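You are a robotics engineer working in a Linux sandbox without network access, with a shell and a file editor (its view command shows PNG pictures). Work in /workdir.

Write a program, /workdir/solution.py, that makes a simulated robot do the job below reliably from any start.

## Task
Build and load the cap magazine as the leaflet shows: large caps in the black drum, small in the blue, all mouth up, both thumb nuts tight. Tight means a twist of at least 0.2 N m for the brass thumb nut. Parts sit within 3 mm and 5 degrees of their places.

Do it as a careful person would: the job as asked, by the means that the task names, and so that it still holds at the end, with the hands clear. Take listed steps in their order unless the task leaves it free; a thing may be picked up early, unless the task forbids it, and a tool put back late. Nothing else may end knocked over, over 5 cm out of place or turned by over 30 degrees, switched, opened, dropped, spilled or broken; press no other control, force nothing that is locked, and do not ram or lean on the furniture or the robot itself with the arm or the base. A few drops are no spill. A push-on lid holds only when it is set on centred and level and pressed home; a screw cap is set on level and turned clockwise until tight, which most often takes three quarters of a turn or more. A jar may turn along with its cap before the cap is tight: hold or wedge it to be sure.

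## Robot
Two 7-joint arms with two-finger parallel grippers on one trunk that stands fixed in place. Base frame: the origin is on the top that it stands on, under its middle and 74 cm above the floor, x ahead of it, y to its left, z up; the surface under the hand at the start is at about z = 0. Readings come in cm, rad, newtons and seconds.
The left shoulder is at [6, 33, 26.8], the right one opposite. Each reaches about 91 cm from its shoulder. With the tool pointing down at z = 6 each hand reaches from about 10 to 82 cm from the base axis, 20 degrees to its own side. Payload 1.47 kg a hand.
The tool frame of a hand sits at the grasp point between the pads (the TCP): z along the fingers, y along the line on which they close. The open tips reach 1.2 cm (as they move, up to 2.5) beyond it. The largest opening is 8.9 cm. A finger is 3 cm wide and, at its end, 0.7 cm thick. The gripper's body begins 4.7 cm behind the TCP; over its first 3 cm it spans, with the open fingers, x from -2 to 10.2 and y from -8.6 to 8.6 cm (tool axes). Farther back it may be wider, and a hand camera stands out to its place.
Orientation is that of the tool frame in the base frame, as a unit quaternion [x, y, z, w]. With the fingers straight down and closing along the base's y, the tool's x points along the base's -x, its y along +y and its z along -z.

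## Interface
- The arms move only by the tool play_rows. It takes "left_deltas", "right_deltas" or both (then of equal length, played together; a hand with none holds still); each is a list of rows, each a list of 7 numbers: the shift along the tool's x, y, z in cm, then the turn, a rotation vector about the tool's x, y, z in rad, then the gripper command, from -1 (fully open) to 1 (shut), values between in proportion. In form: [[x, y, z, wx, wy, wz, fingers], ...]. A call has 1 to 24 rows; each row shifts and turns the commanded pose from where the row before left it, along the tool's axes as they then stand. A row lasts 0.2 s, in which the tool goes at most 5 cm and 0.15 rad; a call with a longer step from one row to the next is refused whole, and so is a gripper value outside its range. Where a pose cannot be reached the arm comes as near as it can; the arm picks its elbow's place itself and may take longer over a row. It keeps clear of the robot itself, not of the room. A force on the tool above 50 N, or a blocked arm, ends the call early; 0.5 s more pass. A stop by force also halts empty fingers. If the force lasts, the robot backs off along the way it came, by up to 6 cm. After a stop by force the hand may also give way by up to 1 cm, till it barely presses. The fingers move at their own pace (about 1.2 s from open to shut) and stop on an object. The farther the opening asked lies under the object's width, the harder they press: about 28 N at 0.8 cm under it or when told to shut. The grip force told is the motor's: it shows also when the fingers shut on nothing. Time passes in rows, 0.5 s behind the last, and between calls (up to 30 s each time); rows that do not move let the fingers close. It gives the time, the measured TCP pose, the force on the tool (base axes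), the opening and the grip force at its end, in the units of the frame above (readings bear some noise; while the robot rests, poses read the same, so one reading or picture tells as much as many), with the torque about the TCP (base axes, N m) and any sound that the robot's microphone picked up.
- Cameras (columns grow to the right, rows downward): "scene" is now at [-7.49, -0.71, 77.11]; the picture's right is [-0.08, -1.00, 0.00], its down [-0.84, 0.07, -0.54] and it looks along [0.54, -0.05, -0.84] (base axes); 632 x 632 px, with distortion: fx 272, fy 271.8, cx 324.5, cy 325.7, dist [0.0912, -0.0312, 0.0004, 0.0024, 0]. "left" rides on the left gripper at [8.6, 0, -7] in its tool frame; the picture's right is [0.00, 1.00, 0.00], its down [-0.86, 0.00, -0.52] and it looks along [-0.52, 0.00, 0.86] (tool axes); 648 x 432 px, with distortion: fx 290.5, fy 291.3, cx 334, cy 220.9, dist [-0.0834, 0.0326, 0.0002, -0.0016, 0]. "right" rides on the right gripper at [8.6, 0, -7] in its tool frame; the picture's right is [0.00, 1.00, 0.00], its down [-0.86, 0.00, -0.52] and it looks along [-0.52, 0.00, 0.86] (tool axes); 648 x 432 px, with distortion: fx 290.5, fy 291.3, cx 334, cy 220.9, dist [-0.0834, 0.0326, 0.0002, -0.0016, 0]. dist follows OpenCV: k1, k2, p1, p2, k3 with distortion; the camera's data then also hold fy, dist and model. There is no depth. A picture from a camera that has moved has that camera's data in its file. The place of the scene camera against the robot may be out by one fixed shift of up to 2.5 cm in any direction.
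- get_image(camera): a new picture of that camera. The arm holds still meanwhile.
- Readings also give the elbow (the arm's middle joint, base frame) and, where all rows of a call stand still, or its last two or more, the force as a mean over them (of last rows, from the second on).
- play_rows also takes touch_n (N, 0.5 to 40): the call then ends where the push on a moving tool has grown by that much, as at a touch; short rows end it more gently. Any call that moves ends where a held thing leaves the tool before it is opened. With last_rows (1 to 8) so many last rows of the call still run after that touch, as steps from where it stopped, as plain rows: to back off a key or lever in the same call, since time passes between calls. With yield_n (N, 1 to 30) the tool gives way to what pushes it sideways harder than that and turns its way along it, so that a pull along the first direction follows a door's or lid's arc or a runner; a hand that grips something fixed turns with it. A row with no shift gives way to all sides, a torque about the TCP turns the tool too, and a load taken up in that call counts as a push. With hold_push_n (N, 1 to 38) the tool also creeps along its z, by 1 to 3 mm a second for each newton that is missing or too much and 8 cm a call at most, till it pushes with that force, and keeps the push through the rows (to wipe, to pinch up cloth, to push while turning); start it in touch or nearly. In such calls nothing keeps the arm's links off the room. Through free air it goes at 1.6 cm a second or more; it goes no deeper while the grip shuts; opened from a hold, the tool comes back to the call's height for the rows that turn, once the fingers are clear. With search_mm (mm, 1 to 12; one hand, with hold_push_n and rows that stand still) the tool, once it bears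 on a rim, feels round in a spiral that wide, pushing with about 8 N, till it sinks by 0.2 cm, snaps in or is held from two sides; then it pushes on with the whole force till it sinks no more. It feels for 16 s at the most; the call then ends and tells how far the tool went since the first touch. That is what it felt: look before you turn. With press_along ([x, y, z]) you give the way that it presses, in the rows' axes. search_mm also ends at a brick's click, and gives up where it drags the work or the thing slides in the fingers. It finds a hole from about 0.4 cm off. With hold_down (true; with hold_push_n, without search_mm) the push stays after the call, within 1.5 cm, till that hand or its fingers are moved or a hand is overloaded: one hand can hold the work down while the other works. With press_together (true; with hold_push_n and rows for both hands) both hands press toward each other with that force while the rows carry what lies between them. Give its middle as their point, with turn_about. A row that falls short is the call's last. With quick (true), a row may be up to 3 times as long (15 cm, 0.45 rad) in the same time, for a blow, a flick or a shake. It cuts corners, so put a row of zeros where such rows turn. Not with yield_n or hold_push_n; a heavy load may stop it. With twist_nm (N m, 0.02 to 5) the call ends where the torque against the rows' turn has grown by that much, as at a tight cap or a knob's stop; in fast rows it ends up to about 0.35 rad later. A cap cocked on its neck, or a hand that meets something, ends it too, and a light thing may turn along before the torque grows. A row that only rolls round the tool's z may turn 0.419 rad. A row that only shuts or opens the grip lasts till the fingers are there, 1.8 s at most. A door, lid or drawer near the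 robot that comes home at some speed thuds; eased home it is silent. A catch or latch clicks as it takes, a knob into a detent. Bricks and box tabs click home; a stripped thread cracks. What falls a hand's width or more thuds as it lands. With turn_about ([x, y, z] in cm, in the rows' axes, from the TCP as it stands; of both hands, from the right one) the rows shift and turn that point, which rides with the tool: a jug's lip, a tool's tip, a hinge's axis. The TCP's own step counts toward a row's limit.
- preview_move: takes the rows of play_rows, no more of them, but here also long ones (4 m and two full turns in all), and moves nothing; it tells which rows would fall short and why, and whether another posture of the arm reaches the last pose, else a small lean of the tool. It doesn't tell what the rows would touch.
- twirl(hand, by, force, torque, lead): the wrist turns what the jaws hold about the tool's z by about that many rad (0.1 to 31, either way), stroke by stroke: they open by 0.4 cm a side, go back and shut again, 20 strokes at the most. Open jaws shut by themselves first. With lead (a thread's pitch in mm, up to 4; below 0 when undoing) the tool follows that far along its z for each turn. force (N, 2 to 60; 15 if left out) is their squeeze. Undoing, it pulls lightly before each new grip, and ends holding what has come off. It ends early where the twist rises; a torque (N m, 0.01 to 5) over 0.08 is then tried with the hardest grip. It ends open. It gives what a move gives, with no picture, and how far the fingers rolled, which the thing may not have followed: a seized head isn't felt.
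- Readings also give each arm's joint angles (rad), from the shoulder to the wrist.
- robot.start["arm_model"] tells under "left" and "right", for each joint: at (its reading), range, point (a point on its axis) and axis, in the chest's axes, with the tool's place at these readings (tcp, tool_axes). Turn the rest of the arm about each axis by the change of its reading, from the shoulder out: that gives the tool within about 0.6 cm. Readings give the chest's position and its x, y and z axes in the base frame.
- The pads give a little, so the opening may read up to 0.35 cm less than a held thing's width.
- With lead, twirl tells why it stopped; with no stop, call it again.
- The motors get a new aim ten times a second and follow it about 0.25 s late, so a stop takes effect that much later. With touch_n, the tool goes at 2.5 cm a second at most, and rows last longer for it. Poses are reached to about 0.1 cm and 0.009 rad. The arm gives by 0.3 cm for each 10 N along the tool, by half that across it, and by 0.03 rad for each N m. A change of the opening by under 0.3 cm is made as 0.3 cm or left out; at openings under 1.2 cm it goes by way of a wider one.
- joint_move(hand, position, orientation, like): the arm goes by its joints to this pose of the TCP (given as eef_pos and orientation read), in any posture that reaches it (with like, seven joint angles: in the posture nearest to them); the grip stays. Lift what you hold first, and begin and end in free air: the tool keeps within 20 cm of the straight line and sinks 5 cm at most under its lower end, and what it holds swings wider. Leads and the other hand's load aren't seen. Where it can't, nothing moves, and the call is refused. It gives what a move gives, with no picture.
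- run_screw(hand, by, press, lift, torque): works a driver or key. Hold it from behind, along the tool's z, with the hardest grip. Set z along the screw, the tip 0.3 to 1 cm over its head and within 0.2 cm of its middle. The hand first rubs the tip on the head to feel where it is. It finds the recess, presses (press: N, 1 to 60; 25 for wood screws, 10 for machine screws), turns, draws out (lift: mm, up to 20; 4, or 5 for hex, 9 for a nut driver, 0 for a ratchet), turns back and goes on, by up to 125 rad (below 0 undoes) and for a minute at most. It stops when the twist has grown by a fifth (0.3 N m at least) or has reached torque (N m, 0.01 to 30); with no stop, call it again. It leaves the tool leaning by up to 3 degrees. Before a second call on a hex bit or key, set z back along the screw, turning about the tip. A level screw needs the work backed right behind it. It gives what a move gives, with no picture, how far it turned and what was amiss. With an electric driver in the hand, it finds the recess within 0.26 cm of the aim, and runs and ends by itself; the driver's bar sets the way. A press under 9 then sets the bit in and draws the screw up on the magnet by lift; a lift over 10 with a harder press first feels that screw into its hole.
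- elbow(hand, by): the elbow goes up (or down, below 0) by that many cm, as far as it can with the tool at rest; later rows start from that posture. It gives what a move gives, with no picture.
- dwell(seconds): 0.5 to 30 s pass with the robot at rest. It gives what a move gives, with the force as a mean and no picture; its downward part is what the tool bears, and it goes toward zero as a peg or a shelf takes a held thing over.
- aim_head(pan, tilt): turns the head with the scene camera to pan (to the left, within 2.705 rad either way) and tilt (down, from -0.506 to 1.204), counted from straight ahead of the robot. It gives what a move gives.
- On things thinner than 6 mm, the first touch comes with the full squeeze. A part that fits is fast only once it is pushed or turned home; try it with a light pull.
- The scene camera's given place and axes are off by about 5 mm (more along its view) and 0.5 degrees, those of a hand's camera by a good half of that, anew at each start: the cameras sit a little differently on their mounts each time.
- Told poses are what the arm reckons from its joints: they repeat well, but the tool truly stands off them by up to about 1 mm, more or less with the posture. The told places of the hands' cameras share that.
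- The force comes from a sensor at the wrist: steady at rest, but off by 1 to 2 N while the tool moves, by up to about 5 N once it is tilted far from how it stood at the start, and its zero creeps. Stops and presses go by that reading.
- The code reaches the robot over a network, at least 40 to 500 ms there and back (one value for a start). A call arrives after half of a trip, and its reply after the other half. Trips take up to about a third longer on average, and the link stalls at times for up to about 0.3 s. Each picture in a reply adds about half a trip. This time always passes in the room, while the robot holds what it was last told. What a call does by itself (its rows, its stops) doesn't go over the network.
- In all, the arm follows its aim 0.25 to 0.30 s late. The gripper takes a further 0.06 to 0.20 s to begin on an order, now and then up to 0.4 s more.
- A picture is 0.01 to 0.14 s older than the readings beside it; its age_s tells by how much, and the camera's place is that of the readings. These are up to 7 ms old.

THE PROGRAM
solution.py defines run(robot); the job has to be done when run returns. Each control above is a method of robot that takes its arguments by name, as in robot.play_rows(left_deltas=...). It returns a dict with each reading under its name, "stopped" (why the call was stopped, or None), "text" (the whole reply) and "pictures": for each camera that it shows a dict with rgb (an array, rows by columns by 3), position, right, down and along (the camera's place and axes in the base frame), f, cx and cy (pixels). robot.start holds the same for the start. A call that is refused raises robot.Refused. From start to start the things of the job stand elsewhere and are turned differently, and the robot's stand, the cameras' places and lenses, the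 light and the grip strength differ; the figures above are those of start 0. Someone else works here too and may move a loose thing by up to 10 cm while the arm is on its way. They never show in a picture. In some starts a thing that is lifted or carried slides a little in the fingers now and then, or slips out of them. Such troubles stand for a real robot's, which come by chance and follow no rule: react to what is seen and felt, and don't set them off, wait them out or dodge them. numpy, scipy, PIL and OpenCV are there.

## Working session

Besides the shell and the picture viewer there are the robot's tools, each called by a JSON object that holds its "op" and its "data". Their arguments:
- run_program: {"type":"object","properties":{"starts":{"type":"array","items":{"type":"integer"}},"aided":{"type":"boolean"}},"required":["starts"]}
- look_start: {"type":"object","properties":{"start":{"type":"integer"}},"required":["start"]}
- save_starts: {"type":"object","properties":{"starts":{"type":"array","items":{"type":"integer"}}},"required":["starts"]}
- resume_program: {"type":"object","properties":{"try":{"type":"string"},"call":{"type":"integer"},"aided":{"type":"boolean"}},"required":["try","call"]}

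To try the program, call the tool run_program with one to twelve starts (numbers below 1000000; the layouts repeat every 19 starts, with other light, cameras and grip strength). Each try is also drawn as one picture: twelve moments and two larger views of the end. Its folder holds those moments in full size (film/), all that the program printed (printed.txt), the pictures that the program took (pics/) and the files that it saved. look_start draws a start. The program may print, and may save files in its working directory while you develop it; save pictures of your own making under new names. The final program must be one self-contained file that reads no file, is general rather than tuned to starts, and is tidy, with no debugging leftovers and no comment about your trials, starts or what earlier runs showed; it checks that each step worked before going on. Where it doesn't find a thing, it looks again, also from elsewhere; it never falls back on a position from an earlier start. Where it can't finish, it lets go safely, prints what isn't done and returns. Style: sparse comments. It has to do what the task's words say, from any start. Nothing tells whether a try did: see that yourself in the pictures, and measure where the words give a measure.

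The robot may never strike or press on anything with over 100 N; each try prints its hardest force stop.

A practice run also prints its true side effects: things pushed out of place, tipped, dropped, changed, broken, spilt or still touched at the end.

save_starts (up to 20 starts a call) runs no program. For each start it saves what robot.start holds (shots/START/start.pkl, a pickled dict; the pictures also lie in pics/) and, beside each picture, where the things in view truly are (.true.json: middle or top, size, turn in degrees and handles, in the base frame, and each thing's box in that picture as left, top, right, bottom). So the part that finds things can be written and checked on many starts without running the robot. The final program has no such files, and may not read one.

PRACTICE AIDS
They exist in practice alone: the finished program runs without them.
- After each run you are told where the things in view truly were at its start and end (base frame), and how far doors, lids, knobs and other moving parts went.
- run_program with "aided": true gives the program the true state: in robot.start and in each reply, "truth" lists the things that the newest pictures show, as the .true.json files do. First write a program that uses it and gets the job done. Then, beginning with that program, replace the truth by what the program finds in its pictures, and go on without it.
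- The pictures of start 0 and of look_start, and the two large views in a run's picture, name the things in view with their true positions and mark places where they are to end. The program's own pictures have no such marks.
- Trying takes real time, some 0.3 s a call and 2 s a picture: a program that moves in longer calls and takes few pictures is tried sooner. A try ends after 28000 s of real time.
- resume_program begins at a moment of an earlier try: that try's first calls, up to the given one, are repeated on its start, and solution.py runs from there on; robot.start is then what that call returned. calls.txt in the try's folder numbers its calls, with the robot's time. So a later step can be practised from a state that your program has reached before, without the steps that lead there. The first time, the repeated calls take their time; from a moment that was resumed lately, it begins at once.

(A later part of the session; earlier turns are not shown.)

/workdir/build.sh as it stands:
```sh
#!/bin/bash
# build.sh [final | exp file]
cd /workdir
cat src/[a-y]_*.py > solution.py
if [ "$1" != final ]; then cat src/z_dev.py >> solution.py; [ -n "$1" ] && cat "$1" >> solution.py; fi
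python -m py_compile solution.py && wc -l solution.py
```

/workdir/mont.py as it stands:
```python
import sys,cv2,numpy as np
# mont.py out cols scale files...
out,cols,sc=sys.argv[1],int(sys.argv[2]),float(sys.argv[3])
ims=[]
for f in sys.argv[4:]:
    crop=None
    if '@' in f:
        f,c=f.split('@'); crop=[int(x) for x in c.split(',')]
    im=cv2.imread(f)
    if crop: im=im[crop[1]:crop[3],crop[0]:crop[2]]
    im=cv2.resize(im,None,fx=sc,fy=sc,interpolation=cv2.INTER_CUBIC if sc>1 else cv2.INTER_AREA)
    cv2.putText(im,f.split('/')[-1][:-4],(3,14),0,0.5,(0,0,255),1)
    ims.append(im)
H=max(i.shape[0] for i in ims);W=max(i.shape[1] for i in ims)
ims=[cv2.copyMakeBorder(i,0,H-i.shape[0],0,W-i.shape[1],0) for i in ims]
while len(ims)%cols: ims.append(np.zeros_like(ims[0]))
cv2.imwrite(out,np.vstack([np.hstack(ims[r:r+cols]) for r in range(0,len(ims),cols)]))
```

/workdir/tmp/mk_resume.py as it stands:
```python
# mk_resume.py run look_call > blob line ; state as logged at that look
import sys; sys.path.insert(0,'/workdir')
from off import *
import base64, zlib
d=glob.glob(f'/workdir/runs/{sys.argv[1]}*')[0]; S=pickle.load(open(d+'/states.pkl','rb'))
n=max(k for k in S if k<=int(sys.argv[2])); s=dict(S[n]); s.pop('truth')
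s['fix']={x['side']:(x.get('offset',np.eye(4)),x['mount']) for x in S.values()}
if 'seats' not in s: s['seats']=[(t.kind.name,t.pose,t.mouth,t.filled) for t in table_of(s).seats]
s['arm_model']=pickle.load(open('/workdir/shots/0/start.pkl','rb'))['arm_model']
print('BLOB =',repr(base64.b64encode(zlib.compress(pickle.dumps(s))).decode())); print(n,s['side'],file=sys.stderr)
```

```bash
cd /workdir; cat src/h_*.py src/i_*.py
```

```text
# Getting to know the table.

class Surveyor(Mover):

    def fold_arms(self):
        for arm in self.arms:
            goal = self.folded(arm, 0.0)
            try:
                arm.swing(goal)
            except Refusal:
                arm.slide(frame(place_of(goal)) @ hand_down(yaw_of(arm.pose)), 4.5)
                arm.swing(goal)

    def find_bench(self):
        for aim in (None, (0.0, 1.0), (0.5, 0.9), (-0.5, 0.9), (0.0, 0.7)):
            if aim:
                self.robot.aim_head(pan=aim[0], tilt=aim[1])
            view = View(self.robot.get_image(camera="scene")["pictures"]["scene"])
            view.grade()
            base = find_base(view)
            found = None if base is None else find_leaflet(view, base)
            if found:
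                return Table(*found)
        raise Trouble("the base and the leaflet are not to be seen")

    def calibrate_cameras(self):
        """Looks at the base's screws with each hand from several sides; gives the views."""
        table, views, sights = self.table, [], []
        arms = sorted(self.arms, key=lambda a: -np.linalg.norm(SHOULDERS[a.side] - place_of(table.bench)))
        self.active = arms[1]
        for arm in arms:
            good = 0
            for roll, distance in ((2.2, 27), (0.0, 22), (-2.2, 30), (-1.1, 24), (1.1, 24), (0.0, 32)):
                view = self.view_of([arm], place_of(table.bench), distance, roll)
                if view is None:
                    continue
                orange = ramp(view.colour[..., 0] - view.colour[..., 2], 0.3, 0.9)
                ways = np.vstack([slides(2.5, 0.05), (0, 0, 0.6, 0, 0, 0)])
                bench, score, _ = view.fit(table.bench, [BASE.body], ways, orange)
                screws = find_screws(view, bench) if score > 0.35 else []
                sights += [(arm.side, view, index, view.project(place)) for index, place in screws]
                views.append((arm, view))
                good += len(screws) > 2
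                if screws:
                    table.bench = raised(bench, -bench[2, 3])
                if good == 3:
                    break
            if good < 2:
                raise Trouble(f"the {arm.side} camera does not see the base's screws")
        table.bench, fixes, error = calibrate(sights, table.bench)
        if error > 0.8:
            raise Trouble("the cameras do not agree on the base")
        for arm, view in views:
            arm.offset, arm.mount = fixes[arm.side]
            view.correct(arm.offset, arm.mount)
        return [view for _, view in views]

    def read_labels(self, views):
        """The sign of the base's y at the end that the blue label marks."""
        blue = np.zeros(len(LABELS))
        for view, (index, label) in itertools.product(views, enumerate(LABELS)):
            pixels = view.project(carried(self.table.bench, label + box((-0.3, 0, 0.3), np.linspace(-1, 1, 7), (0,))))
            colour = view.sample(view.colour, pixels)
            blue[index] += ((colour[:, 2] - colour[:, 0] > 0.5) * view.sample(view.open, pixels)).sum()
        if blue.max() < 5:
            raise Trouble("the labels on the base are not to be seen")
        return np.sign(LABELS[blue.argmax(), 1])

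    def view_of(self, arms, target, distance, roll=None):
        """A picture of a place from a distance, or None if no hand gets there."""
        try:
            arm, pose = self.lookout(arms, target, distance, roll)
            self.use(arm)
            arm.open(OPEN)
            self.go(arm, pose)
        except Trouble as trouble:
            self.troubles.append(str(trouble))
            return None
        return arm.look()

    def search(self, kinds, around, looks):
        """Looks over the parts of the table not seen yet, nearest first, until no thing of these kinds is missing."""
        table = self.table
        table.unseen &= beside(table.spots, table.furniture()) > 1.5
        table.unseen &= clearance(np.insert(table.spots, 3, 0, axis=1)[:, None], np.vstack([MAST, COLUMNS])) > 1.5
        for _ in range(looks):
            if not table.missing(kinds) or not table.unseen.any():
                break
            spots = table.spots[table.unseen]
            crowd = (np.linalg.norm(spots[:, None] - spots, axis=-1) < 12).sum(1)
            first = spots[(np.linalg.norm((spots - around)[:, :2], axis=1) - 3 * np.sqrt(crowd)).argmin()]
            table.unseen &= np.linalg.norm(table.spots - first, axis=1) > 4
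            view = self.view_of(self.arms, first, 33)
            if view:
                table.absorb(view)

    def seek(self, kind):
        """Looks for the parts of a kind whose place is not known; tells whether any is left to take."""
        table, near = self.table, place_of(self.active.pose) * (1, 1, 0)
        base = place_of(table.bench)
        for target, distance, roll in ((near, 24, None), (base, 24, -1.6), (near, 30, 0.0), (base, 24, 1.6)):
            view = table.missing([kind]) and self.view_of([self.active], target, distance, roll)
            if view:
                table.absorb(view)
        self.search([kind], near, 4)
        if table.missing([kind]) and not table.like(kind):
            table.doubt(near, 200)
            self.search([kind], near, 24)
        return bool(table.like(kind)) or not table.missing([kind])

    def survey(self):
        self.fold_arms()
        self.table = table = self.find_bench()
        views = self.calibrate_cameras()
        for view in views:
            table.absorb(view)
        self.search(LOOSE, carried(table.bench, [(-8, 0, 0)])[0], 14)
        table.lay_out(self.read_labels(views))
        for thing in table.loose:
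            thing.disturbed = False


# Taking and setting down.

TILTS = (0.0, -0.2, 0.2, -0.4, 0.4, -0.55, 0.55, -0.7, 0.7, -0.85)
SPARE = 0.9
# On a lying part's footing: the grip from which a quarter turn stands it up.
STAND_UP = frame((0.55, 0, 0.1)) @ hand_down(0.0, -1.08) @ frame((PAD, 0, -tip_length(0)))


def grasps(floor, width, tilt, shift=0.0, bite=0.25):
    """Tool poses over the origin, one for each spin: the tips are lowest at floor, and bite higher at the origin."""
    offset = shift + np.sign(tilt) * max(0.0, PAD - bite / max(np.tan(abs(tilt)), 0.01))
    height = floor + (PAD - abs(offset)) * np.sin(abs(tilt))
    return frame(height * UP) @ hand_down(SPINS, tilt) @ frame((-offset, 0, -tip_length(width)))


def footing(kind, poses, level=0.0):
    """Level frames under the middle of a part, with x the way that it leans."""
    middles = carried(poses, [(0, 0, kind.height / 2)])[..., 0, :]
    return frame(middles * (1, 1, 0) + level * UP) @ yawed(np.arctan2(poses[..., 1, 2], poses[..., 0, 2]))


def rescues(thing):
    """Ways to take a thing that can't go straight to its seat: cost, tool poses, width."""
    kind, rise = thing.kind, thing.pose[2, 2]
    if kind.period:
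        for tilt in TILTS:
            yield 5 + 4 * abs(tilt), thing.pose @ grasps(kind.floor, kind.width, tilt), kind.width
        return
    foot, middle = footing(kind, thing.pose, thing.bottom), thing.middle[2] - thing.bottom
    floors, turns = (max(0.15, middle - 0.8), middle - 0.3, middle + 0.25), [(slice(None), 0.0)]
    if abs(rise) < 0.5:
        yield 1, (foot @ STAND_UP)[None], kind.width
        floors, turns = floors[:2], [(sorted({k, 12 - k, 12 + k, -k % 24}), SPINS[k]) for k in (0, 6, 2, 4)]
    stances = [(0.0, shift) for shift in (0.0, -0.8, 0.8, -1.15, 1.15)] + [(tilt, 0.0) for tilt in TILTS[1:]]
    for floor, (spins, turn), (tilt, shift) in itertools.product(floors, turns, stances):
        width = kind.width * np.cos(turn) + kind.height * np.sin(turn)
        width += (rise > 0.5) * kind.height / 2 * np.sqrt(max(0.0, 1 - rise ** 2))
        cost = 8 + 6 * floor + 2 * abs(tilt) + abs(shift) + np.sin(turn) + 3 * np.sin(2 * turn)
        poses = foot @ grasps(floor, width, tilt, shift, 0.9 if rise > 0.5 else 0.25)[spins]
        yield cost + 6 * (rise < -0.5 and -0.8 < tilt < 0.5), poses, width


def squeezed(kind, pose, width):
    """A part's pose in the tool frame once the pads have centred it and, by its sides, turned it into their plane."""
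    middle, axis = Thing(kind, pose).middle, pose[:3, 2]
    normal = cross(axis, unit(axis * (1, 0, 1)))
    turn = unit(normal) * np.arcsin(min(1.0, abs(axis[1]))) * (abs(width - kind.width) < 0.2)
    return frame(middle * (1, 0, 1), turn) @ frame(-middle) @ pose


@dataclass(eq=False)
class Plan:
    cost: float
    arm: Arm
    grasp: np.ndarray
    width: float
    end: np.ndarray = None      # the thing's pose in its seat; without one it goes to a free spot


class Handler(Surveyor):

    def __init__(self, robot):
        super().__init__(robot)
        self.load = None        # what the hand holds, with its pose in the tool frame
        self.retreat = None     # where the hand came down from
        self.tried = []

    def effort(self, arm, thing, picks, width):
        """What it costs to take a thing by each of these tool poses."""
        cost = self.strain(arm, picks, width + SPARE, self.obstacles(arm, thing), LIFT)
        for tried in self.tried:
            cost += 4 * (abs((picks - tried) * (2, 2, 2, 1)).max((1, 2)) < 0.8)
        return cost + 0.2 * self.travel(arm, raised(picks, LIFT))

    def plan_move(self, thing, goal, tilts, hover):
        """The easiest way to take a thing that stands on the table and put it at a goal, or None."""
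        kind, best = thing.kind, None
        steps = np.arange(len(SPINS))
        fitting = (steps[:, None] - steps) % max(1, round(kind.period / SPINS[1])) == 0
        for tilt, arm in itertools.product(tilts, self.arms):
            if best and best.cost < 4 * abs(tilt):
                break
            holds = grasps(kind.floor, kind.width, tilt)
            picks, puts = thing.pose @ holds, goal @ holds
            take = self.effort(arm, thing, picks, kind.width) + 1.5 * (kind is COVER) * np.sin(SPINS) ** 2
            if np.isfinite(take).any():
                put = self.strain(arm, puts, kind.width + SPARE, self.obstacles(arm, thing), hover)
                roll = posture(arm.side, picks)[0][:, 6, None] - posture(arm.side, puts)[0][:, 6]
                cost = np.where(fitting, take[:, None] + put + 0.35 * abs(roll) + 4 * abs(tilt), np.inf)
                i, j = np.unravel_index(cost.argmin(), cost.shape)
                if cost[i, j] < (best.cost if best else np.inf):
                    best = Plan(cost[i, j], arm, picks[i], kind.width, goal @ yawed(SPINS[j] - SPINS[i]))
        return best

    def plan_rescue(self, thing):
        best = None
        for (bias, picks, width), arm in itertools.product(rescues(thing), self.arms):
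            if best is None or bias < best.cost:
                cost = bias + self.effort(arm, thing, picks, width)
                if cost.min() < (best.cost if best else np.inf):
                    best = Plan(cost.min(), arm, picks[cost.argmin()], width)
        return best

    def examine(self, arm, thing):
        """Looks at a thing from close by and gives it anew, measured finely."""
        view = arm.look()
        thing.quality = 0.0
        self.table.absorb(view)
        found = min(self.table.like(thing.kind), key=lambda t: apart(t.pose, thing.pose), default=None)
        if found is not None and apart(found.pose, thing.pose) < 3:
            guesses = (found, thing) if self.table.same_place(found, thing) else (found,)
            pose, score = max((refine(view, guess) for guess in guesses), key=lambda fit: fit[1])
            if score > found.kind.clear:
                found.pose, found.quality = pose, score
            if score > found.kind.clear or found.quality > 0 and not (found.upright and found.on_table):
                return found
            self.table.forget(found)
        self.table.forget(thing)
        raise Trouble(f"the {thing.kind.name} is not where it was")

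    def approach(self, thing, plan, planner):
        """Brings a hand over a thing, ready to take it."""
        for _ in range(4):
            arm = plan.arm
            self.use(arm)
            arm.open(plan.width + SPARE)
            self.go(arm, raised(plan.grasp, LIFT))
            thing = self.examine(arm, thing)
            plan = planner(thing)
            if plan is None:
                break
            if plan.arm is arm and self.travel(arm, raised(plan.grasp, LIFT)) < (0.5 if plan.end is not None else 0.2):
                return thing, plan
        raise Trouble(f"there is no way to take the {thing.kind.name}")

    def pinch(self, arm, thing, grasp, width):
        """Comes down around a thing and closes the fingers; gives the height by which the hand stayed short."""
        kind = thing.kind
        arm.open(width + SPARE)
        tips = carried(grasp, box((-PAD, PAD), (0,), (tip_length(width),)))[:, 2].min()
        self.go(arm, raised(grasp, carried(thing.pose, kind.body)[:, 2].max() + 0.8 - tips))
        if not arm.reaches(grasp):
            raise Trouble(f"the {kind.name} is too near the robot")
        self.retreat, thing.disturbed = raised(grasp, LIFT + 0.8 * (not thing.on_table)), True
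        short = arm.lower(grasp, 0.5, touch_n=5)
        if short > 0.5:
            raise Trouble(f"the fingers met something at the {kind.name}")
        arm.grip(min(kind.width, width) - SPARE)
        return short

    def steady(self, arm, cap, floor, yaw):
        """Pinches a cap crosswise to a grasp at this yaw and lets go again, which rights it if it leans."""
        width = cap.kind.width + 0.3
        spot = frame(place_of(cap.pose)) @ yawed(yaw)
        picks = np.concatenate([spot @ grasps(floor, width, tilt)[[6, 18]] for tilt in TILTS[:7]])
        cost = self.effort(arm, cap, picks, width) + 4 * abs(picks[:, 2, 0])
        if np.isfinite(cost).any():
            self.pinch(arm, cap, picks[cost.argmin()], width)
            self.release(arm)

    def take(self, thing, plan, planner):
        try:
            thing, plan = self.approach(thing, plan, planner)
        finally:
            self.tried.append(plan.grasp)
        arm, kind = plan.arm, thing.kind
        if plan.end is not None and kind in CAPS and thing.disturbed:
            self.steady(arm, thing, kind.floor, yaw_of(plan.grasp))
        short = self.pinch(arm, thing, plan.grasp, plan.width)
        if not arm.holds or plan.end is not None and (short > 0.3 or abs(arm.width + 0.04 - kind.width) > 0.2):
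            raise Trouble(f"the fingers did not close well on a {kind.name}")
        self.table.loose.remove(thing)
        self.load = Thing(kind, squeezed(kind, np.linalg.inv(arm.pose) @ thing.pose, arm.width))
        self.back_off(arm)
        self.check_load(arm)
        return plan

    def back_off(self, arm):
        retreat, self.retreat = self.retreat, None
        unhindered(arm.slide(raised(arm.pose, retreat[2, 3] - arm.pose[2, 3]), 1.5))

    def check_load(self, arm):
        if not arm.holds:
            raise Trouble(f"the {self.load.kind.name} has left the fingers")

    def carry(self, arm, goal):
        load = self.load
        self.go(arm, goal @ np.linalg.inv(load.pose), carried(load.pose, load.kind.shell))
        self.check_load(arm)
        self.retreat = arm.pose

    def release(self, arm):
        if arm.holds:
            arm.grip(arm.width + SPARE)
        self.load, self.retreat = None, raised(arm.pose, LIFT + 0.5)
        self.back_off(arm)

    def free_place(self, arm, tilt):
        """A pose on the table for the load with the tool at a tilt, or None; lying, it must be fit to be stood up."""
        kind, table = self.load.kind, self.table
        held = Thing(kind, hand_down(0.0, tilt) @ self.load.pose)
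        rest = frame(-held.middle * (1, 1, 0) - held.bottom * UP) @ held.pose
        spots = table.spots[table.bare & (apart(frame(table.spots), table.bench) < 36)]
        spots = spots[beside(spots, table.obstacles()) > kind.solids[0][2] + 2]
        ends = (frame(spots)[:, None] @ yawed(SPINS) @ rest).reshape(-1, 4, 4)
        tools, onward = ends @ np.linalg.inv(self.load.pose), footing(kind, ends) @ STAND_UP
        lying = abs(rest[2, 2]) < 0.5
        cost = 0.3 * self.travel(arm, tools) + 0.05 * apart(ends, table.bench)
        cost[posture(arm.side, tools)[1] < 0] = np.inf
        if lying:
            cost += 9 * (np.max([posture(side, onward)[1] for side in SHOULDERS], axis=0) < 0.4)
        for tried in self.tried:
            cost += 2 * (apart(ends, tried) < 3)
        best = np.argsort(cost)[:500]
        room = beside(carried(ends[best], kind.shell[::3]), table.obstacles()).min(-1, initial=99)
        cost = cost[best] + self.strain(arm, tools[best], arm.width + SPARE, self.obstacles(arm), LIFT)
        cost += np.where(room > 1, 6 / np.maximum(room, 1), np.inf)
        if lying:
            cost += np.min([np.minimum(12, self.strain(hand, onward[best], 4.0, self.obstacles(hand), LIFT)
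                                       + 2 * (hand is not arm)) for hand in self.arms], axis=0)
        return ends[best[cost.argmin()]] if np.isfinite(cost).any() else None

    def set_down(self, arm):
        """Puts the load on a free spot of the table: upright if the grip allows that, or else lying."""
        x, y, z = self.load.pose[:3, 2]
        upright, present = np.arctan2(-x, -z), np.arcsin(-arm.pose[2, 0])
        tilts = (upright, wrap(upright + np.pi / 2, np.pi), present) if abs(y) < 0.2 else (present,)
        places = (self.free_place(arm, tilt) for tilt in tilts if abs(tilt) < 1.2)
        end = next((place for place in places if place is not None), None)
        if end is None:
            raise Trouble(f"there is no room for the {self.load.kind.name}")
        self.carry(arm, raised(end, LIFT))
        goal = end @ np.linalg.inv(self.load.pose)
        if not arm.slide(raised(goal, 1.6), 1.0, touch_n=4):
            arm.lower(raised(goal, -0.3), 0.25, touch_n=3)
        self.table.loose.append(Thing(self.load.kind, end, 0.0))
        self.release(arm)
        self.table.absorb(arm.look())

    def tidy(self):
        """After a mishap: gets the hand clear, and puts down what it still holds."""
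        arm = self.active
        if self.load and not arm.holds:
            self.load = None
            self.table.doubt(place_of(arm.pose), 14)
        if arm.holds and not self.load:
            arm.grip(arm.width + SPARE)
        if self.retreat is not None:
            self.back_off(arm)
        if self.load:
            self.set_down(arm)
```

```bash
cd /workdir; cat src/j_*.py src/z_*.py; cat off.py; cat tmp/mk.sh tmp/drop_body.py
```

```text
# The job.

TWIST, THREAD_MM = 0.3, 1.25


class Assembler(Handler):

    @staticmethod
    def hover(seat):
        """The height of a part's foot over the table before it is lowered into its seat."""
        return max(seat.mouth, POST_TOP) + 0.8

    @staticmethod
    def depth(seat, floor):
        """How far down a part's foot is brought, with the finger tips floor over that."""
        return max(seat.pose[2, 3], seat.mouth + 0.1 - floor) if seat.kind in CAPS else seat.pose[2, 3] - 0.1

    def plan(self, thing, seat):
        depth = self.depth(seat, seat.kind.floor - 0.1)
        plan = None
        if thing.kind is seat.kind and thing.upright and thing.on_table:
            plan = self.plan_move(thing, raised(seat.pose, depth - seat.pose[2, 3]),
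                                  TILTS[:1] if seat.kind is NUT else TILTS, self.hover(seat) - depth)
        return plan or self.plan_rescue(thing)

    def choose(self, seat):
        """A part for a seat and its plan: strays on the magazine first, then the near and easy, then what hems in."""
        parts = sorted(self.table.like(seat.kind), key=lambda t: (t.on_table, apart(t.pose, self.active.pose)))
        options = []
        for thing in parts:
            plan = self.plan(thing, seat)
            if plan and plan.cost < (2.5 if thing.on_table else 22):
                return thing, plan
            options += [(thing, plan)] * (plan is not None)
        if options:
            return min(options, key=lambda option: option[1].cost)
        for reach, thing, other in itertools.product((1.5, 3.5), parts, self.table.loose):
            if other.kind not in (HOLDER, seat.kind) and beside(thing.middle, prisms_of(other.kind, other.pose)) < reach:
                plan = self.plan(other, seat)
                if plan:
                    return other, plan
        raise Trouble(f"there is no way to take a {seat.kind.name}")

    def push_home(self, arm, seat, end):
        """Lowers the load into its seat, feeling for the way in if it meets a rim."""
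        load, kind = self.load, seat.kind
        load.pose = np.linalg.inv(arm.pose) @ fit_held(arm.look(), kind, arm.pose @ load.pose)
        floor = carried(np.linalg.inv(load.pose), box((-PAD, PAD), (0,), (tip_length(kind.width),)))[:, 2].min()
        level = raised(end, -end[2, 3]) @ np.linalg.inv(load.pose)
        inside = seat.pose[2, 3] + 0.3 if kind.period else seat.mouth - 0.17
        arm.lower(raised(level, seat.mouth + 0.35), 1.0, touch_n=5)
        arm.lower(raised(level, self.depth(seat, floor)), 0.25, touch_n=5)
        for _ in range(1 + (kind in DRUMS)):
            self.check_load(arm)
            if (arm.pose @ load.pose)[2, 3] > inside:
                arm.feel(4, 8)
        self.check_load(arm)
        if (arm.pose @ load.pose)[2, 3] > inside:
            raise Trouble(f"the {kind.name} does not go into its place")

    def twirl(self, arm, way):
        """Turns a nut on (1) or off (-1) until something stops it; gives the reason."""
        for _ in range(5):
            stopped = arm.call("twirl", hand=arm.side, by=31 * way, force=15, torque=TWIST if way > 0 else 1.0,
                               lead=THREAD_MM * way)
            arm.opening = arm.width if arm.width > NUT.width + 0.3 else NUT.width - SPARE
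            if stopped or (arm.pose @ self.load.pose)[2, 3] < NUT_FOOT - 0.35:
                return stopped or ""
        return ""

    def tighten(self, arm):
        if "twist" not in self.twirl(arm, 1) or (arm.pose @ self.load.pose)[2, 3] > NUT_FOOT + 0.45:
            self.twirl(arm, -1)
            raise Trouble("the thumb nut does not run down its stud")

    def confirm(self, seats, view=None):
        """Looks, if need be from several sides, whether the parts are in their seats; empties those that fail."""
        middle = np.mean([place_of(seat.pose) for seat in seats], axis=0)
        for roll in (None, -1.6, 1.6):
            if view is None:
                arm, pose = self.lookout([self.active], middle, 20, roll)
                self.go(arm, pose)
                view = arm.look()
            seats, view = [seat for seat in seats if not sits(view, seat)], None
            if not seats:
                return True
        for seat in seats:
            seat.filled = False
            self.table.loose.append(Thing(seat.kind, raised(seat.pose, 0.3), 0.0))
        return False

    def advance(self, seat):
        """Takes a part for a seat and mounts it, or lays it ready for that."""
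        plan = self.take(*self.choose(seat), lambda thing: self.plan(thing, seat))
        arm = plan.arm
        if plan.end is None:
            self.set_down(arm)
            return
        self.carry(arm, raised(plan.end, self.hover(seat) - plan.end[2, 3]))
        self.push_home(arm, seat, plan.end)
        if seat.kind is NUT:
            self.tighten(arm)
        seat.filled = True
        self.release(arm)
        view = arm.look()
        if seat.kind in CAPS and not sits(view, seat):
            self.steady(arm, seat, seat.mouth + 0.15 - seat.pose[2, 3], yaw_of(arm.pose))
            view = arm.look()
        self.confirm([seat], view)

    def fill(self, seat):
        self.tried = []
        for _ in range(12):
            try:
                self.tidy()
                if seat.filled or not self.seek(seat.kind):
                    break
                if not seat.filled:
                    self.advance(seat)
            except Trouble as trouble:
                self.troubles.append(str(trouble))
        return seat.filled

    def build(self, seats):
        """Fills seats in their order and makes sure of them."""
        for _ in range(3):
            if not all(self.fill(seat) for seat in seats):
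                return False
            if self.confirm([seat for seat in seats if not seat.kind.period]):
                return True
        return False

    def work(self):
        self.survey()
        seats = self.table.seats
        under_cover = [seat.kind for seat in seats].index(COVER)
        return self.build(seats[:under_cover]) and self.build(seats[under_cover:])

    def withdraw(self):
        if self.active is not None:
            for step in (self.tidy, self.tidy, self.park):
                try:
                    step()
                except Trouble as trouble:
                    self.troubles.append(str(trouble))

    def report(self):
        seats = self.table.seats if self.table else []
        empty = [seat.kind.name for seat in seats if not seat.filled]
        if seats and not empty:
            print("The magazine is built and loaded, and both thumb nuts are tight.")
        else:
            print(f"Not mounted: {', '.join(empty) or 'all parts'}. Last trouble: {', '.join(self.troubles[-1:])}.")


def run(robot):
    job = Assembler(robot)
    try:
        job.work()
    except Trouble as trouble:
        job.troubles.append(str(trouble))
    finally:
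        job.withdraw()
        job.report()

# ---------------- development harness (not part of the final program) ----------------
import pickle, time, traceback, os
LOG = open('log.txt', 'w')
def log(*a):
    print(*a, file=LOG, flush=True)
np.set_printoptions(precision=2, suppress=True, linewidth=200)
def ps(T):
    return f"{place_of(T)} yaw {np.degrees(yaw_of(T)):.1f} tilt {np.degrees(np.arccos(np.clip(abs(T[2,2]),0,1))):.1f}"
class Proxy:
    def __init__(s, r):
        s.r = r; s.start = r.start; s.Refused = r.Refused; s.n = 0; s.truth = None; s.t = 0; s.last = None; s.t0 = time.time()
    def __getattr__(s, name):
        def f(**kw):
            s.n += 1
            try:
                out = getattr(s.r, name)(**kw)
            except s.Refused as e:
                log(f'[{s.n}] {name} REFUSED {e}'); raise
            h = kw.get('hand') or ('left' if 'left_deltas' in kw else 'right' if 'right_deltas' in kw else None)
            opts = {k: v for k, v in kw.items() if 'deltas' not in k and k not in ('press_along', 'hand', 'position', 'orientation', 'like')}
            s.t = out.get('time_s', s.t)
            if name == 'get_image':
                s.truth = out.get('truth'); s.last = out['pictures']
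                log(f'[{s.n}] picture {kw["camera"]}')
            elif name == 'preview_move':
                log(f'[{s.n}] preview', out['text'][:200].replace('\n', ' '))
            elif h:
                T = frame(out[h + '_eef_pos'], Rotation.from_quat(out[h + '_orientation']).as_rotvec())
                extra = {k: v for k, v in out.items() if not k.startswith(('left_', 'right_', 'chest', 'head', 'time_s', 'text', 'pictures', 'truth', 'stopped')) and 'joints allow' not in k}
                log(f"[{s.n}] t={s.t} {name} {h[0]} n={len(kw.get(h + '_deltas', []))} {opts or ''} {ps(T)} w={out[h + '_width']} gf={out[h + '_gripper_force']} F={out[h + '_ft_force']} q={np.array(out[h + '_joint angles']).round(1).tolist()} {('STOP ' + out['stopped']) if out['stopped'] else ''} {extra or ''}")
            return out
        return f
NAMES = {'large weld cap': LARGE_CAP, 'small weld cap': SMALL_CAP, 'brass thumb nut': NUT, 'black drum': BLACK_DRUM, 'blue drum': BLUE_DRUM, 'clear cover': COVER, 'large cap holder': HOLDER, 'small cap holder': HOLDER}
JOB = None
def true_of(kind, pose):
    R = JOB.robot
    c = carried(pose, [(0, 0, kind.height / 2)])[0]
    L = [t for t in (R.truth or []) if NAMES.get(t['name']) is kind or (kind in CAPS and NAMES.get(t['name']) in CAPS)]
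    if not L: return 'no truth'
    t = min(L, key=lambda t: np.linalg.norm(np.array(t['centre']) - c))
    dy = np.degrees(wrap(np.radians(t['yaw'] - 90) - yaw_of(pose), kind.period)) if kind.period else 0
    return f"TRUE {t['name']} d={np.array(t['centre']) - c} dyaw {dy:.1f} tilt {t['tilt']}"
def traced(owner, name, after=None, before=None):
    f = owner[name] if isinstance(owner, dict) else getattr(owner, name)
    def g(*a, **k):
        if before: before(*a, **k)
        try:
            r = f(*a, **k)
        except Trouble as e:
            if not getattr(e, 'told', 0): log(f'  TROUBLE in {name}: {e}'); e.told = 1
            raise
        if after: after(r, *a, **k)
        return r
    if isinstance(owner, dict): owner[name] = g
    else: setattr(owner, name, g)
STATES = {}
def keep(r, arm):
    tb = JOB.table
    STATES[JOB.robot.n] = dict(side=arm.side, mount=arm.mount, offset=arm.offset, pose=arm.pose, width=arm.width, opening=arm.opening, truth=JOB.robot.truth, bench=tb.bench, leaflet=tb.leaflet,
        bare=np.packbits(tb.bare), spots=tb.spots[[0, -1]], seats=[(t.kind.name, t.pose, t.mouth, t.filled) for t in tb.seats],
        loose=[(t.kind.name, t.pose, t.quality) for t in tb.loose], mounted=[(t.kind.name, t.pose) for t in tb.mounted], load=JOB.load and (JOB.load.kind.name, JOB.load.pose))
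    if KEEP: pickle.dump(STATES, open('states.pkl', 'wb'))
KEEP = True
traced(Arm, 'look', keep)
traced(globals(), 'calibrate', lambda r, sights, b: log('  calibrate', len(sights), ps(r[0]), {h: (place_of(o), place_of(m), np.degrees(turn_of(m))) for h, (o, m) in r[1].items()}, 'rms', round(r[2], 2)))
def show_table(r=None, *a):
    tb = JOB.table
    log('  leaflet', ps(tb.leaflet))
    for t in tb.loose: log('   ', t.kind.name, ps(t.pose), round(t.quality, 2))
traced(Table, 'absorb', lambda r, tb, v: log('  absorb:', [sum(t.kind is k for t in tb.loose) for k in LOOSE], 'odd', [(t.kind.name, t.middle.round(1).tolist(), round(float(t.pose[2, 2]), 1), round(t.quality, 2)) for t in tb.loose if not (t.upright and t.on_table)], 'unseen', tb.unseen.sum()))
traced(Surveyor, 'survey', show_table)
def attach(job):
    global JOB
    JOB = job
    return job
traced(Handler, 'examine', lambda r, j, arm, th: log('  examine', r.kind.name, ps(r.pose), round(r.quality, 2), 'moved', round(float(apart(r.pose, th.pose)), 2), true_of(r.kind, r.pose)))
traced(Assembler, 'plan', lambda r, j, th, seat: log('  plan', th.kind.name, th.middle, r and (r.arm.side, round(r.cost, 2), ps(r.grasp), 'RESCUE w %.2f' % r.width if r.end is None else '')))
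traced(globals(), 'fit_held', lambda r, v, k, pose: log('  held', k.name, 'fit shift', place_of(r) - place_of(pose), round(np.degrees(wrap(yaw_of(r) - yaw_of(pose))), 1), true_of(k, pose)))
traced(Assembler, 'confirm', lambda r, j, seats, view=None: log('  confirm', r, [true_of(s.kind, s.pose) for s in seats[:1]], [t['tilt'] for t in j.robot.truth or [] if len(seats) > 1]))
traced(Handler, 'steady', lambda r, j, arm, cap, *a: log('  steadied', true_of(cap.kind, cap.pose)))
traced(Handler, 'free_place', lambda r, j, arm, turn: log('  free place', turn, r is not None and ps(r)))
traced(Assembler, 'fill', before=lambda j, seat: seat.filled or log('=== fill', seat.kind.name, ps(seat.pose)))
for _n in ('go', 'take', 'tidy', 'advance', 'seek', 'lookout'): traced(Assembler, _n)
def restore(job, blob):
    import base64, zlib
    d = pickle.loads(zlib.decompress(base64.b64decode(blob)))
    kinds = {k.name: k for k in LOOSE}
    tb = job.table = Table(d['bench'], d['bench'] @ d['leaflet'])
    tb.bare[:] = (tb.spots[:, 0] > 15) & (tb.spots[:, 0] < 75) & (abs(tb.spots[:, 1]) < 35); tb.unseen[:] = False
    tb.loose = [Thing(kinds[k], p, q) for k, p, q in d['loose']]
    tb.seats = [Seat(kinds[k], p, mouth=m, filled=f) for k, p, m, f in d['seats']]
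    for arm in job.arms:
        arm.offset, arm.mount = d['fix'][arm.side]; arm.opening = arm.width
        if arm.side == d['side']: job.active = arm; arm.opening = d.get('opening', arm.width)
    job.load = d['load'] and Thing(kinds[d['load'][0]], d['load'][1])
def harness(robot, body, blob=None):
    P = Proxy(robot)
    if blob:
        import base64, zlib
        P.start = dict(robot.start, arm_model=pickle.loads(zlib.decompress(base64.b64decode(blob)))['arm_model'])
    job = attach(Assembler(P))
    try:
        if blob: restore(job, blob)
        body(job)
    except Exception:
        log(traceback.format_exc()); print(traceback.format_exc()[-600:])
    job.withdraw()
    job.report()
    print('t', P.t, 'troubles', [t[:60] for t in job.troubles][:12])
def run(robot):
    harness(robot, lambda job: job.work())
# offline helpers
import sys, glob, json, pickle, numpy as np, cv2, time
def load(*names):
    g={}
    for f in sorted(glob.glob('/workdir/src/[a-y]_*.py')):
        exec(compile(open(f).read(),f,'exec'),g)
    return g
globals().update({k:v for k,v in load().items() if not k.startswith('__')})
def pic(f):
    d=json.load(open(f[:-4]+'.json')); d['rgb']=cv2.imread(f)[:,:,::-1].copy(); return d
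def truth(f): return json.load(open(f[:-4]+'.true.json'))['things']
def image(v): return np.clip(np.exp(v.colour)-8,0,255).astype(np.uint8)[:,:,::-1].copy()
def crop(v,items,half=None,size=300,gain=1.0,text=''):
    """items: list of (pose,outlines,colour)"""
    uv=v.project(np.vstack([carried(items[0][0],o) for o in items[0][1]])); c=(uv.min(0)+uv.max(0))/2
    half=half or np.ptp(uv,axis=0).max()*.65+4; s=size/2/half
    M=np.array([[s,0,size/2-s*c[0]],[0,s,size/2-s*c[1]]])
    im=image(v).astype(np.float32); im*=(.7+.3*v.open)[...,None]
    im=cv2.warpAffine(np.clip(255*(im/255)**(1/gain),0,255).astype(np.uint8),M,(size,size),flags=cv2.INTER_CUBIC)
    for T,outs,col in items:
        p,n=v.contour(T,outs)
        for q in (v.project(carried(T,p))-c)*s+size/2:
            if abs(q).max()<5000: cv2.circle(im,tuple(int(x) for x in (q*8).round()),8,col,-1,cv2.LINE_AA,3)
    for i,t in enumerate(text.split('\n')): cv2.putText(im,t,(3,13+14*i),0,.42,(255,255,255),3); cv2.putText(im,t,(3,13+14*i),0,.42,(0,0,0),1)
    return im
def sheet(ims,cols,out='/workdir/tmp/a.png'):
    ims=list(ims); H=max(i.shape[0] for i in ims);W=max(i.shape[1] for i in ims)
    ims=[cv2.copyMakeBorder(i,0,H-i.shape[0],0,W-i.shape[1],0) for i in ims]
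    while len(ims)%cols: ims.append(ims[0]*0)
    cv2.imwrite(out,np.vstack([np.hstack(ims[i:i+cols]) for i in range(0,len(ims),cols)]))
np.set_printoptions(precision=2,suppress=True,linewidth=170)
KINDS={k.name:k for k in LOOSE}
NAMES={'large weld cap':LARGE_CAP,'small weld cap':SMALL_CAP,'brass thumb nut':NUT,'black drum':BLACK_DRUM,'blue drum':BLUE_DRUM,'clear cover':COVER,'large cap holder':HOLDER,'small cap holder':HOLDER}
def views(run,only=None,last_mount=True):
    """yields (n,file,state,view)"""
    d=glob.glob(f'/workdir/runs/{run}*')[0]; S=pickle.load(open(d+'/states.pkl','rb'))
    fs=[f for f in sorted(glob.glob(d+'/pics/*.png'),key=lambda f:int(f.split('/')[-1].split('_')[0])) if 'scene' not in f and '/000_' not in f]
    mounts={s['side']:(s.get('offset',np.eye(4)),s['mount']) for s in S.values()}
    for (n,s),f in zip(S.items(),fs):
        if only is not None and n not in only: continue
        v=View(pic(f)); v.correct(*(mounts[s['side']] if last_mount else (s.get('offset',np.eye(4)),s['mount']))); v.hide([carried(s['pose'],c) for c in finger_clouds(s['width'])])
        yield n,f,s,v
def table_of(s,blue=None):
    t=Table(s['bench'],s['bench']@s['leaflet']); t.loose=[Thing(KINDS[k],p,q) for k,p,q in s['loose']]
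    for b in (1,-1):
        t.lay_out(b)
        for x in t.seats: x.filled=any(k==x.kind.name and apart(p,x.pose)<1 for k,p in s['mounted'])
        if len(t.mounted)==len(s['mounted']): break
    return t
def draw(v,things,text=''):
    im=image(v); im=(im*(.7+.3*v.open)[...,None]).astype(np.uint8)
    for t in things:
        p,_=v.contour(t.pose,[t.kind.body,*t.kind.edges[1:2]] if t.kind is not COVER else t.kind.edges)
        for q in v.project(carried(t.pose,p)):
            if abs(q).max()<5000: cv2.circle(im,tuple(int(x) for x in (q*8).round()),6,(0,255,0) if t.upright else (255,0,255),-1,cv2.LINE_AA,3)
    cv2.putText(im,text,(5,20),0,.6,(0,0,255),2); return im
mk () 
{ 
    ( python tmp/mk_resume.py 018 $1;
    cat tmp/drop_body.py;
    echo "def body(job):";
    echo "    S = job.table.seats";
    echo "    $2";
    echo "def run(robot):";
    echo "    harness(robot, body, BLOB)" ) > tmp/e_res.py;
    ./build.sh tmp/e_res.py
}
def drop(job, seat, off, hover=None):
    plan = job.take(*job.choose(seat), lambda thing: job.plan(thing, seat)); arm = plan.arm
    goal = raised(plan.end, job.hover(seat) - plan.end[2, 3])
    way = unit((place_of(goal) - place_of(arm.pose)) * (1, 1, 0))
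    job.carry(arm, frame(np.r_[off, 0] - 1.5 * way) @ goal)
    arm.opening = arm.width + 1.6
    arm.follow(frame(np.outer([1.5, 1.5, 1.5], way)) @ arm.pose)
    kind = job.load.kind; at = place_of(arm.pose) * (1, 1, 0); job.load = None
    job.retreat = raised(arm.pose, 7); job.back_off(arm)
    for roll in (-1.6, 0.0, 1.6):
        job.view_of([arm], at, 24, roll)
    log('  DROPPED', kind.name, off, true_of(kind, frame(at)))
    job.table.loose.append(Thing(HOLDER, frame(at + 6 * UP)))
```

```bash
cd /workdir; ls runs/019_start7 runs/019_start7/pics; grep -v "^\[" runs/019_start7/log.txt | cut -c1-220; python mont.py tmp/a.png 2 1 $(ls runs/019_start7/pics/*.png | grep -v 000_ | tail -4)
```

```text
runs/019_start7:
calls.txt
film
film.png
log.txt
pics
printed.txt
solution.py
states.pkl

runs/019_start7/pics:
101_left.json
101_left.png
103_left.json
103_left.png
116_left.json
116_left.png
118_left.json
118_left.png
121_left.json
121_left.png
  plan cover [49.2   7.5   1.55] ('left', np.float64(0.34), '[49.2  7.5  3.7] yaw 180.0 tilt 0.0', '')
  absorb: [0, 0, 1, 2, 2, 6, 6] odd [] unseen 0
  examine cover [49.15  7.44  0.  ] yaw -0.2 tilt 0.0 0.59 moved 0.08 TRUE clear cover d=[0.05 0.06 0.05] dyaw 0.2 tilt 0
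  plan cover [49.15  7.44  1.55] ('left', np.float64(0.07), '[49.15  7.44  3.7 ] yaw 179.8 tilt 0.0', '')
  DROPPED cover (3.5, 1.0) TRUE clear cover d=[4.7  0.81 1.75] dyaw 0.0 tilt 21
```

View /workdir/tmp/a.png

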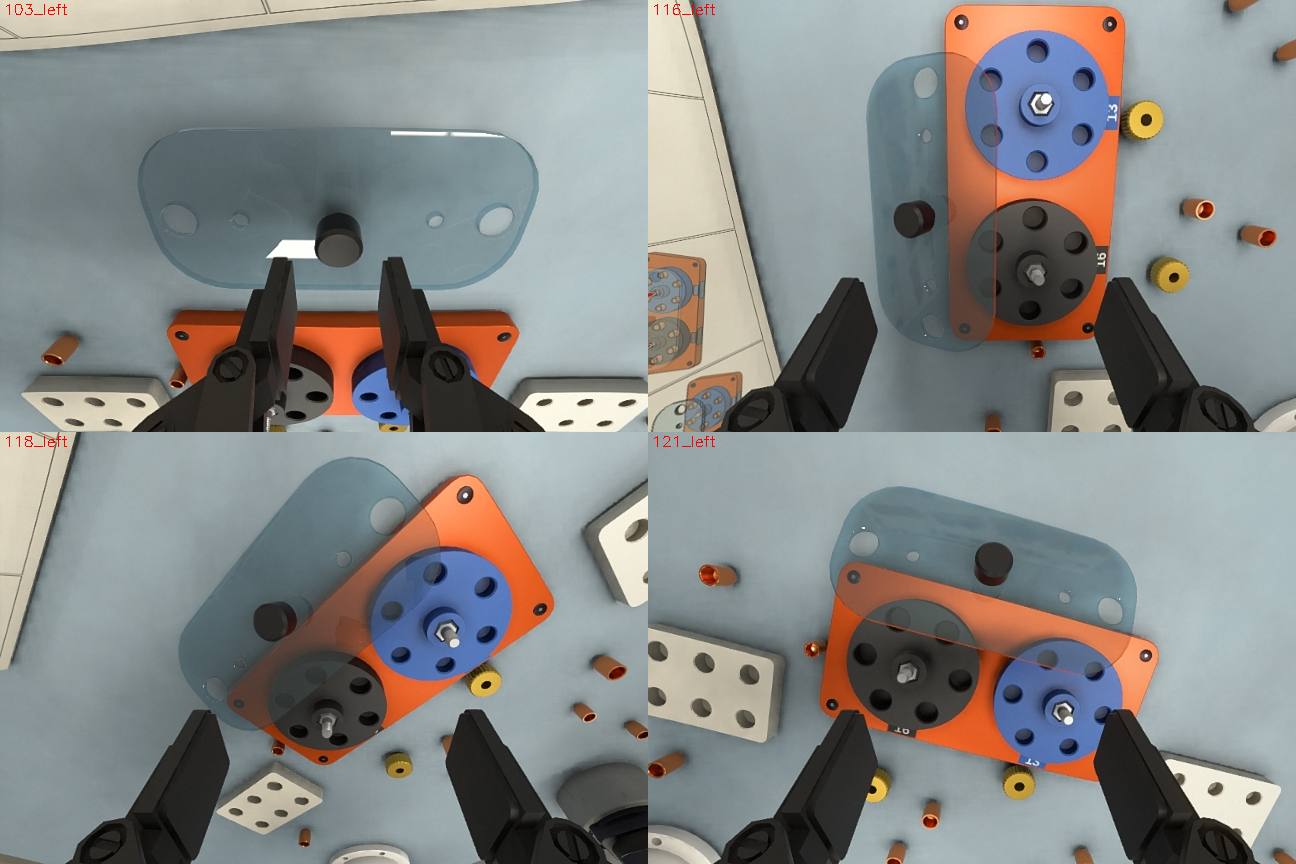

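```bash
cd /workdir; rm -rf tmp/src_v3; cp -r src tmp/src_v3; ./build.sh; (nice python tmp/mock.py all 0 1 > tmp/mock_all.txt 2>&1 &) ; sleep 2; echo ok
```

```text
1802 solution.py
ok
```

{"op": "run_program", "data": {"starts": [50,53], "aided": true}}

```text
start 50: the program ran to its end; ended at 864 s after 336 calls; force stops 0; side effects: none; picture: runs/020_start50/film.png
truly, at the start (base frame, cm): black drum middle [18.6, 2.7, 1.3], turned -165.0 degrees; large weld cap middle [36.5, 17.0, 1.0], turned 145.0 degrees; large weld cap middle [33.9, 20.4, 1.0], turned -92.0 degrees; large weld cap middle [41.4, 14.0, 1.0], turned -40.0 degrees; large weld cap middle [0.5, 12.3, 1.0], turned -100.0 degrees; large weld cap middle [6.7, 10.6, 1.0], turned 108.0 degrees; large weld cap middle [24.2, 29.9, 1.0], turned -32.0 degrees; blue drum middle [36.3, -22.0, 1.3], turned -83.0 degrees; small weld cap middle [19.3, -9.6, 0.8], turned -67.0 degrees; small weld cap middle [17.9, -5.9, 0.8], turned -175.0 degrees; small weld cap middle [21.5, -16.0, 0.8], turned 177.0 degrees; small weld cap middle [17.9, -13.5, 0.8], turned 100.0 degrees; small weld cap middle [45.5, -25.2, 0.8], turned -6.0 degrees; small weld cap middle [2.6, -24.5, 0.8], turned 125.0 degrees; clear cover middle [42.9, -0.5, 1.6], turned -97.0 degrees; brass thumb nut middle [12.6, -7.7, 0.9], turned -63.0 degrees
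truly, at the end (base frame, cm): black drum middle [30.0, 2.6, 2.7], turned -150.0 degrees; large weld cap middle [33.2, 0.8, 2.7], turned 142.0 degrees; large weld cap middle [26.9, 0.8, 2.7], turned -106.0 degrees; large weld cap middle [30.0, -1.0, 2.7], turned -37.0 degrees; large weld cap middle [30.0, 6.2, 2.7], turned -17.0 degrees; large weld cap middle [26.9, 4.4, 2.7], turned 73.0 degrees; large weld cap middle [33.1, 4.4, 2.7], turned -15.0 degrees; blue drum middle [30.0, -8.6, 2.7], turned -30.0 degrees; small weld cap middle [33.1, -6.7, 2.7], turned -59.0 degrees; small weld cap middle [30.0, -4.9, 2.7], turned 127.0 degrees; small weld cap middle [33.1, -10.4, 2.7], turned 149.0 degrees; small weld cap middle [26.9, -6.7, 2.7], turned 121.0 degrees; small weld cap middle [26.9, -10.4, 2.7], turned -24.0 degrees; small weld cap middle [30.0, -12.2, 2.7], turned 133.0 degrees; clear cover middle [30.0, -3.1, 5.6], turned -90.0 degrees; brass thumb nut middle [30.0, -8.6, 5.5], turned -113.0 degrees
The magazine is built and loaded, and both thumb nuts are tight.
t 864.0 troubles ['the arm fell short', 'the arm fell short', 'the arm fell short', 'the small cap is not where it was', 'there is no free way']

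start 53: the program ran to its end; ended at 895 s after 395 calls; force stops 0; side effects: none; picture: runs/020_start53/film.png
truly, at the start (base frame, cm): black drum middle [45.1, 22.5, 1.3], turned 141.0 degrees; large weld cap middle [29.2, 32.1, 1.0], turned 118.0 degrees; large weld cap middle [22.8, 7.1, 1.0], turned -164.0 degrees; large weld cap middle [15.7, 28.5, 1.0], turned -122.0 degrees; large weld cap middle [5.8, 12.2, 1.0], turned -101.0 degrees; large weld cap middle [18.3, 3.9, 1.0], turned 95.0 degrees; large weld cap middle [10.6, -3.6, 1.0], turned 159.0 degrees; blue drum middle [46.1, -32.2, 1.3], turned -157.0 degrees; small weld cap middle [11.4, -15.6, 0.8], turned 89.0 degrees; small weld cap middle [35.8, -19.1, 0.8], turned -72.0 degrees; small weld cap middle [10.1, -25.0, 0.8], turned -92.0 degrees; small weld cap middle [36.8, -34.0, 0.8], turned 152.0 degrees; small weld cap middle [16.5, -25.9, 0.8], turned 84.0 degrees; small weld cap middle [15.5, -16.9, 0.8], turned -109.0 degrees; clear cover middle [43.9, -4.3, 1.6], turned -76.0 degrees; brass thumb nut middle [21.0, -13.0, 0.9], turned -31.0 degrees
truly, at the end (base frame, cm): black drum middle [30.0, 2.6, 2.7], turned 150.0 degrees; large weld cap middle [33.1, 0.8, 2.7], turned 75.0 degrees; large weld cap middle [26.9, 4.4, 2.7], turned 151.0 degrees; large weld cap middle [30.1, 6.2, 2.7], turned -178.0 degrees; large weld cap middle [30.0, -1.0, 2.7], turned 145.0 degrees; large weld cap middle [26.9, 0.8, 2.7], turned 170.0 degrees; blue drum middle [30.0, -8.6, 2.7], turned -90.0 degrees; small weld cap middle [33.1, -10.4, 2.7], turned 163.0 degrees; clear cover middle [30.0, -3.0, 5.6], turned -90.0 degrees; brass thumb nut middle [30.0, 2.6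, 5.5], turned -55.0 degrees; brass thumb nut middle [30.0, -8.7, 5.5], turned -19.0 degrees
Not mounted: thumb nut. Last trouble: there is no free way.
t 894.7 troubles ['stopped in row 7 (left hand): the held thing left the tool; ', 'the arm fell short', 'the arm fell short', 'the arm fell short', 'the arm fell short', 'stopped in row 3 (right hand): the held thing left the tool;', 'stopped in row 3 (right hand): the held thing left the tool;', 'the thumb nut does not run down its stud', 'there is no free way', 'there is no free way', 'there is no free way', 'there is no free way']
```

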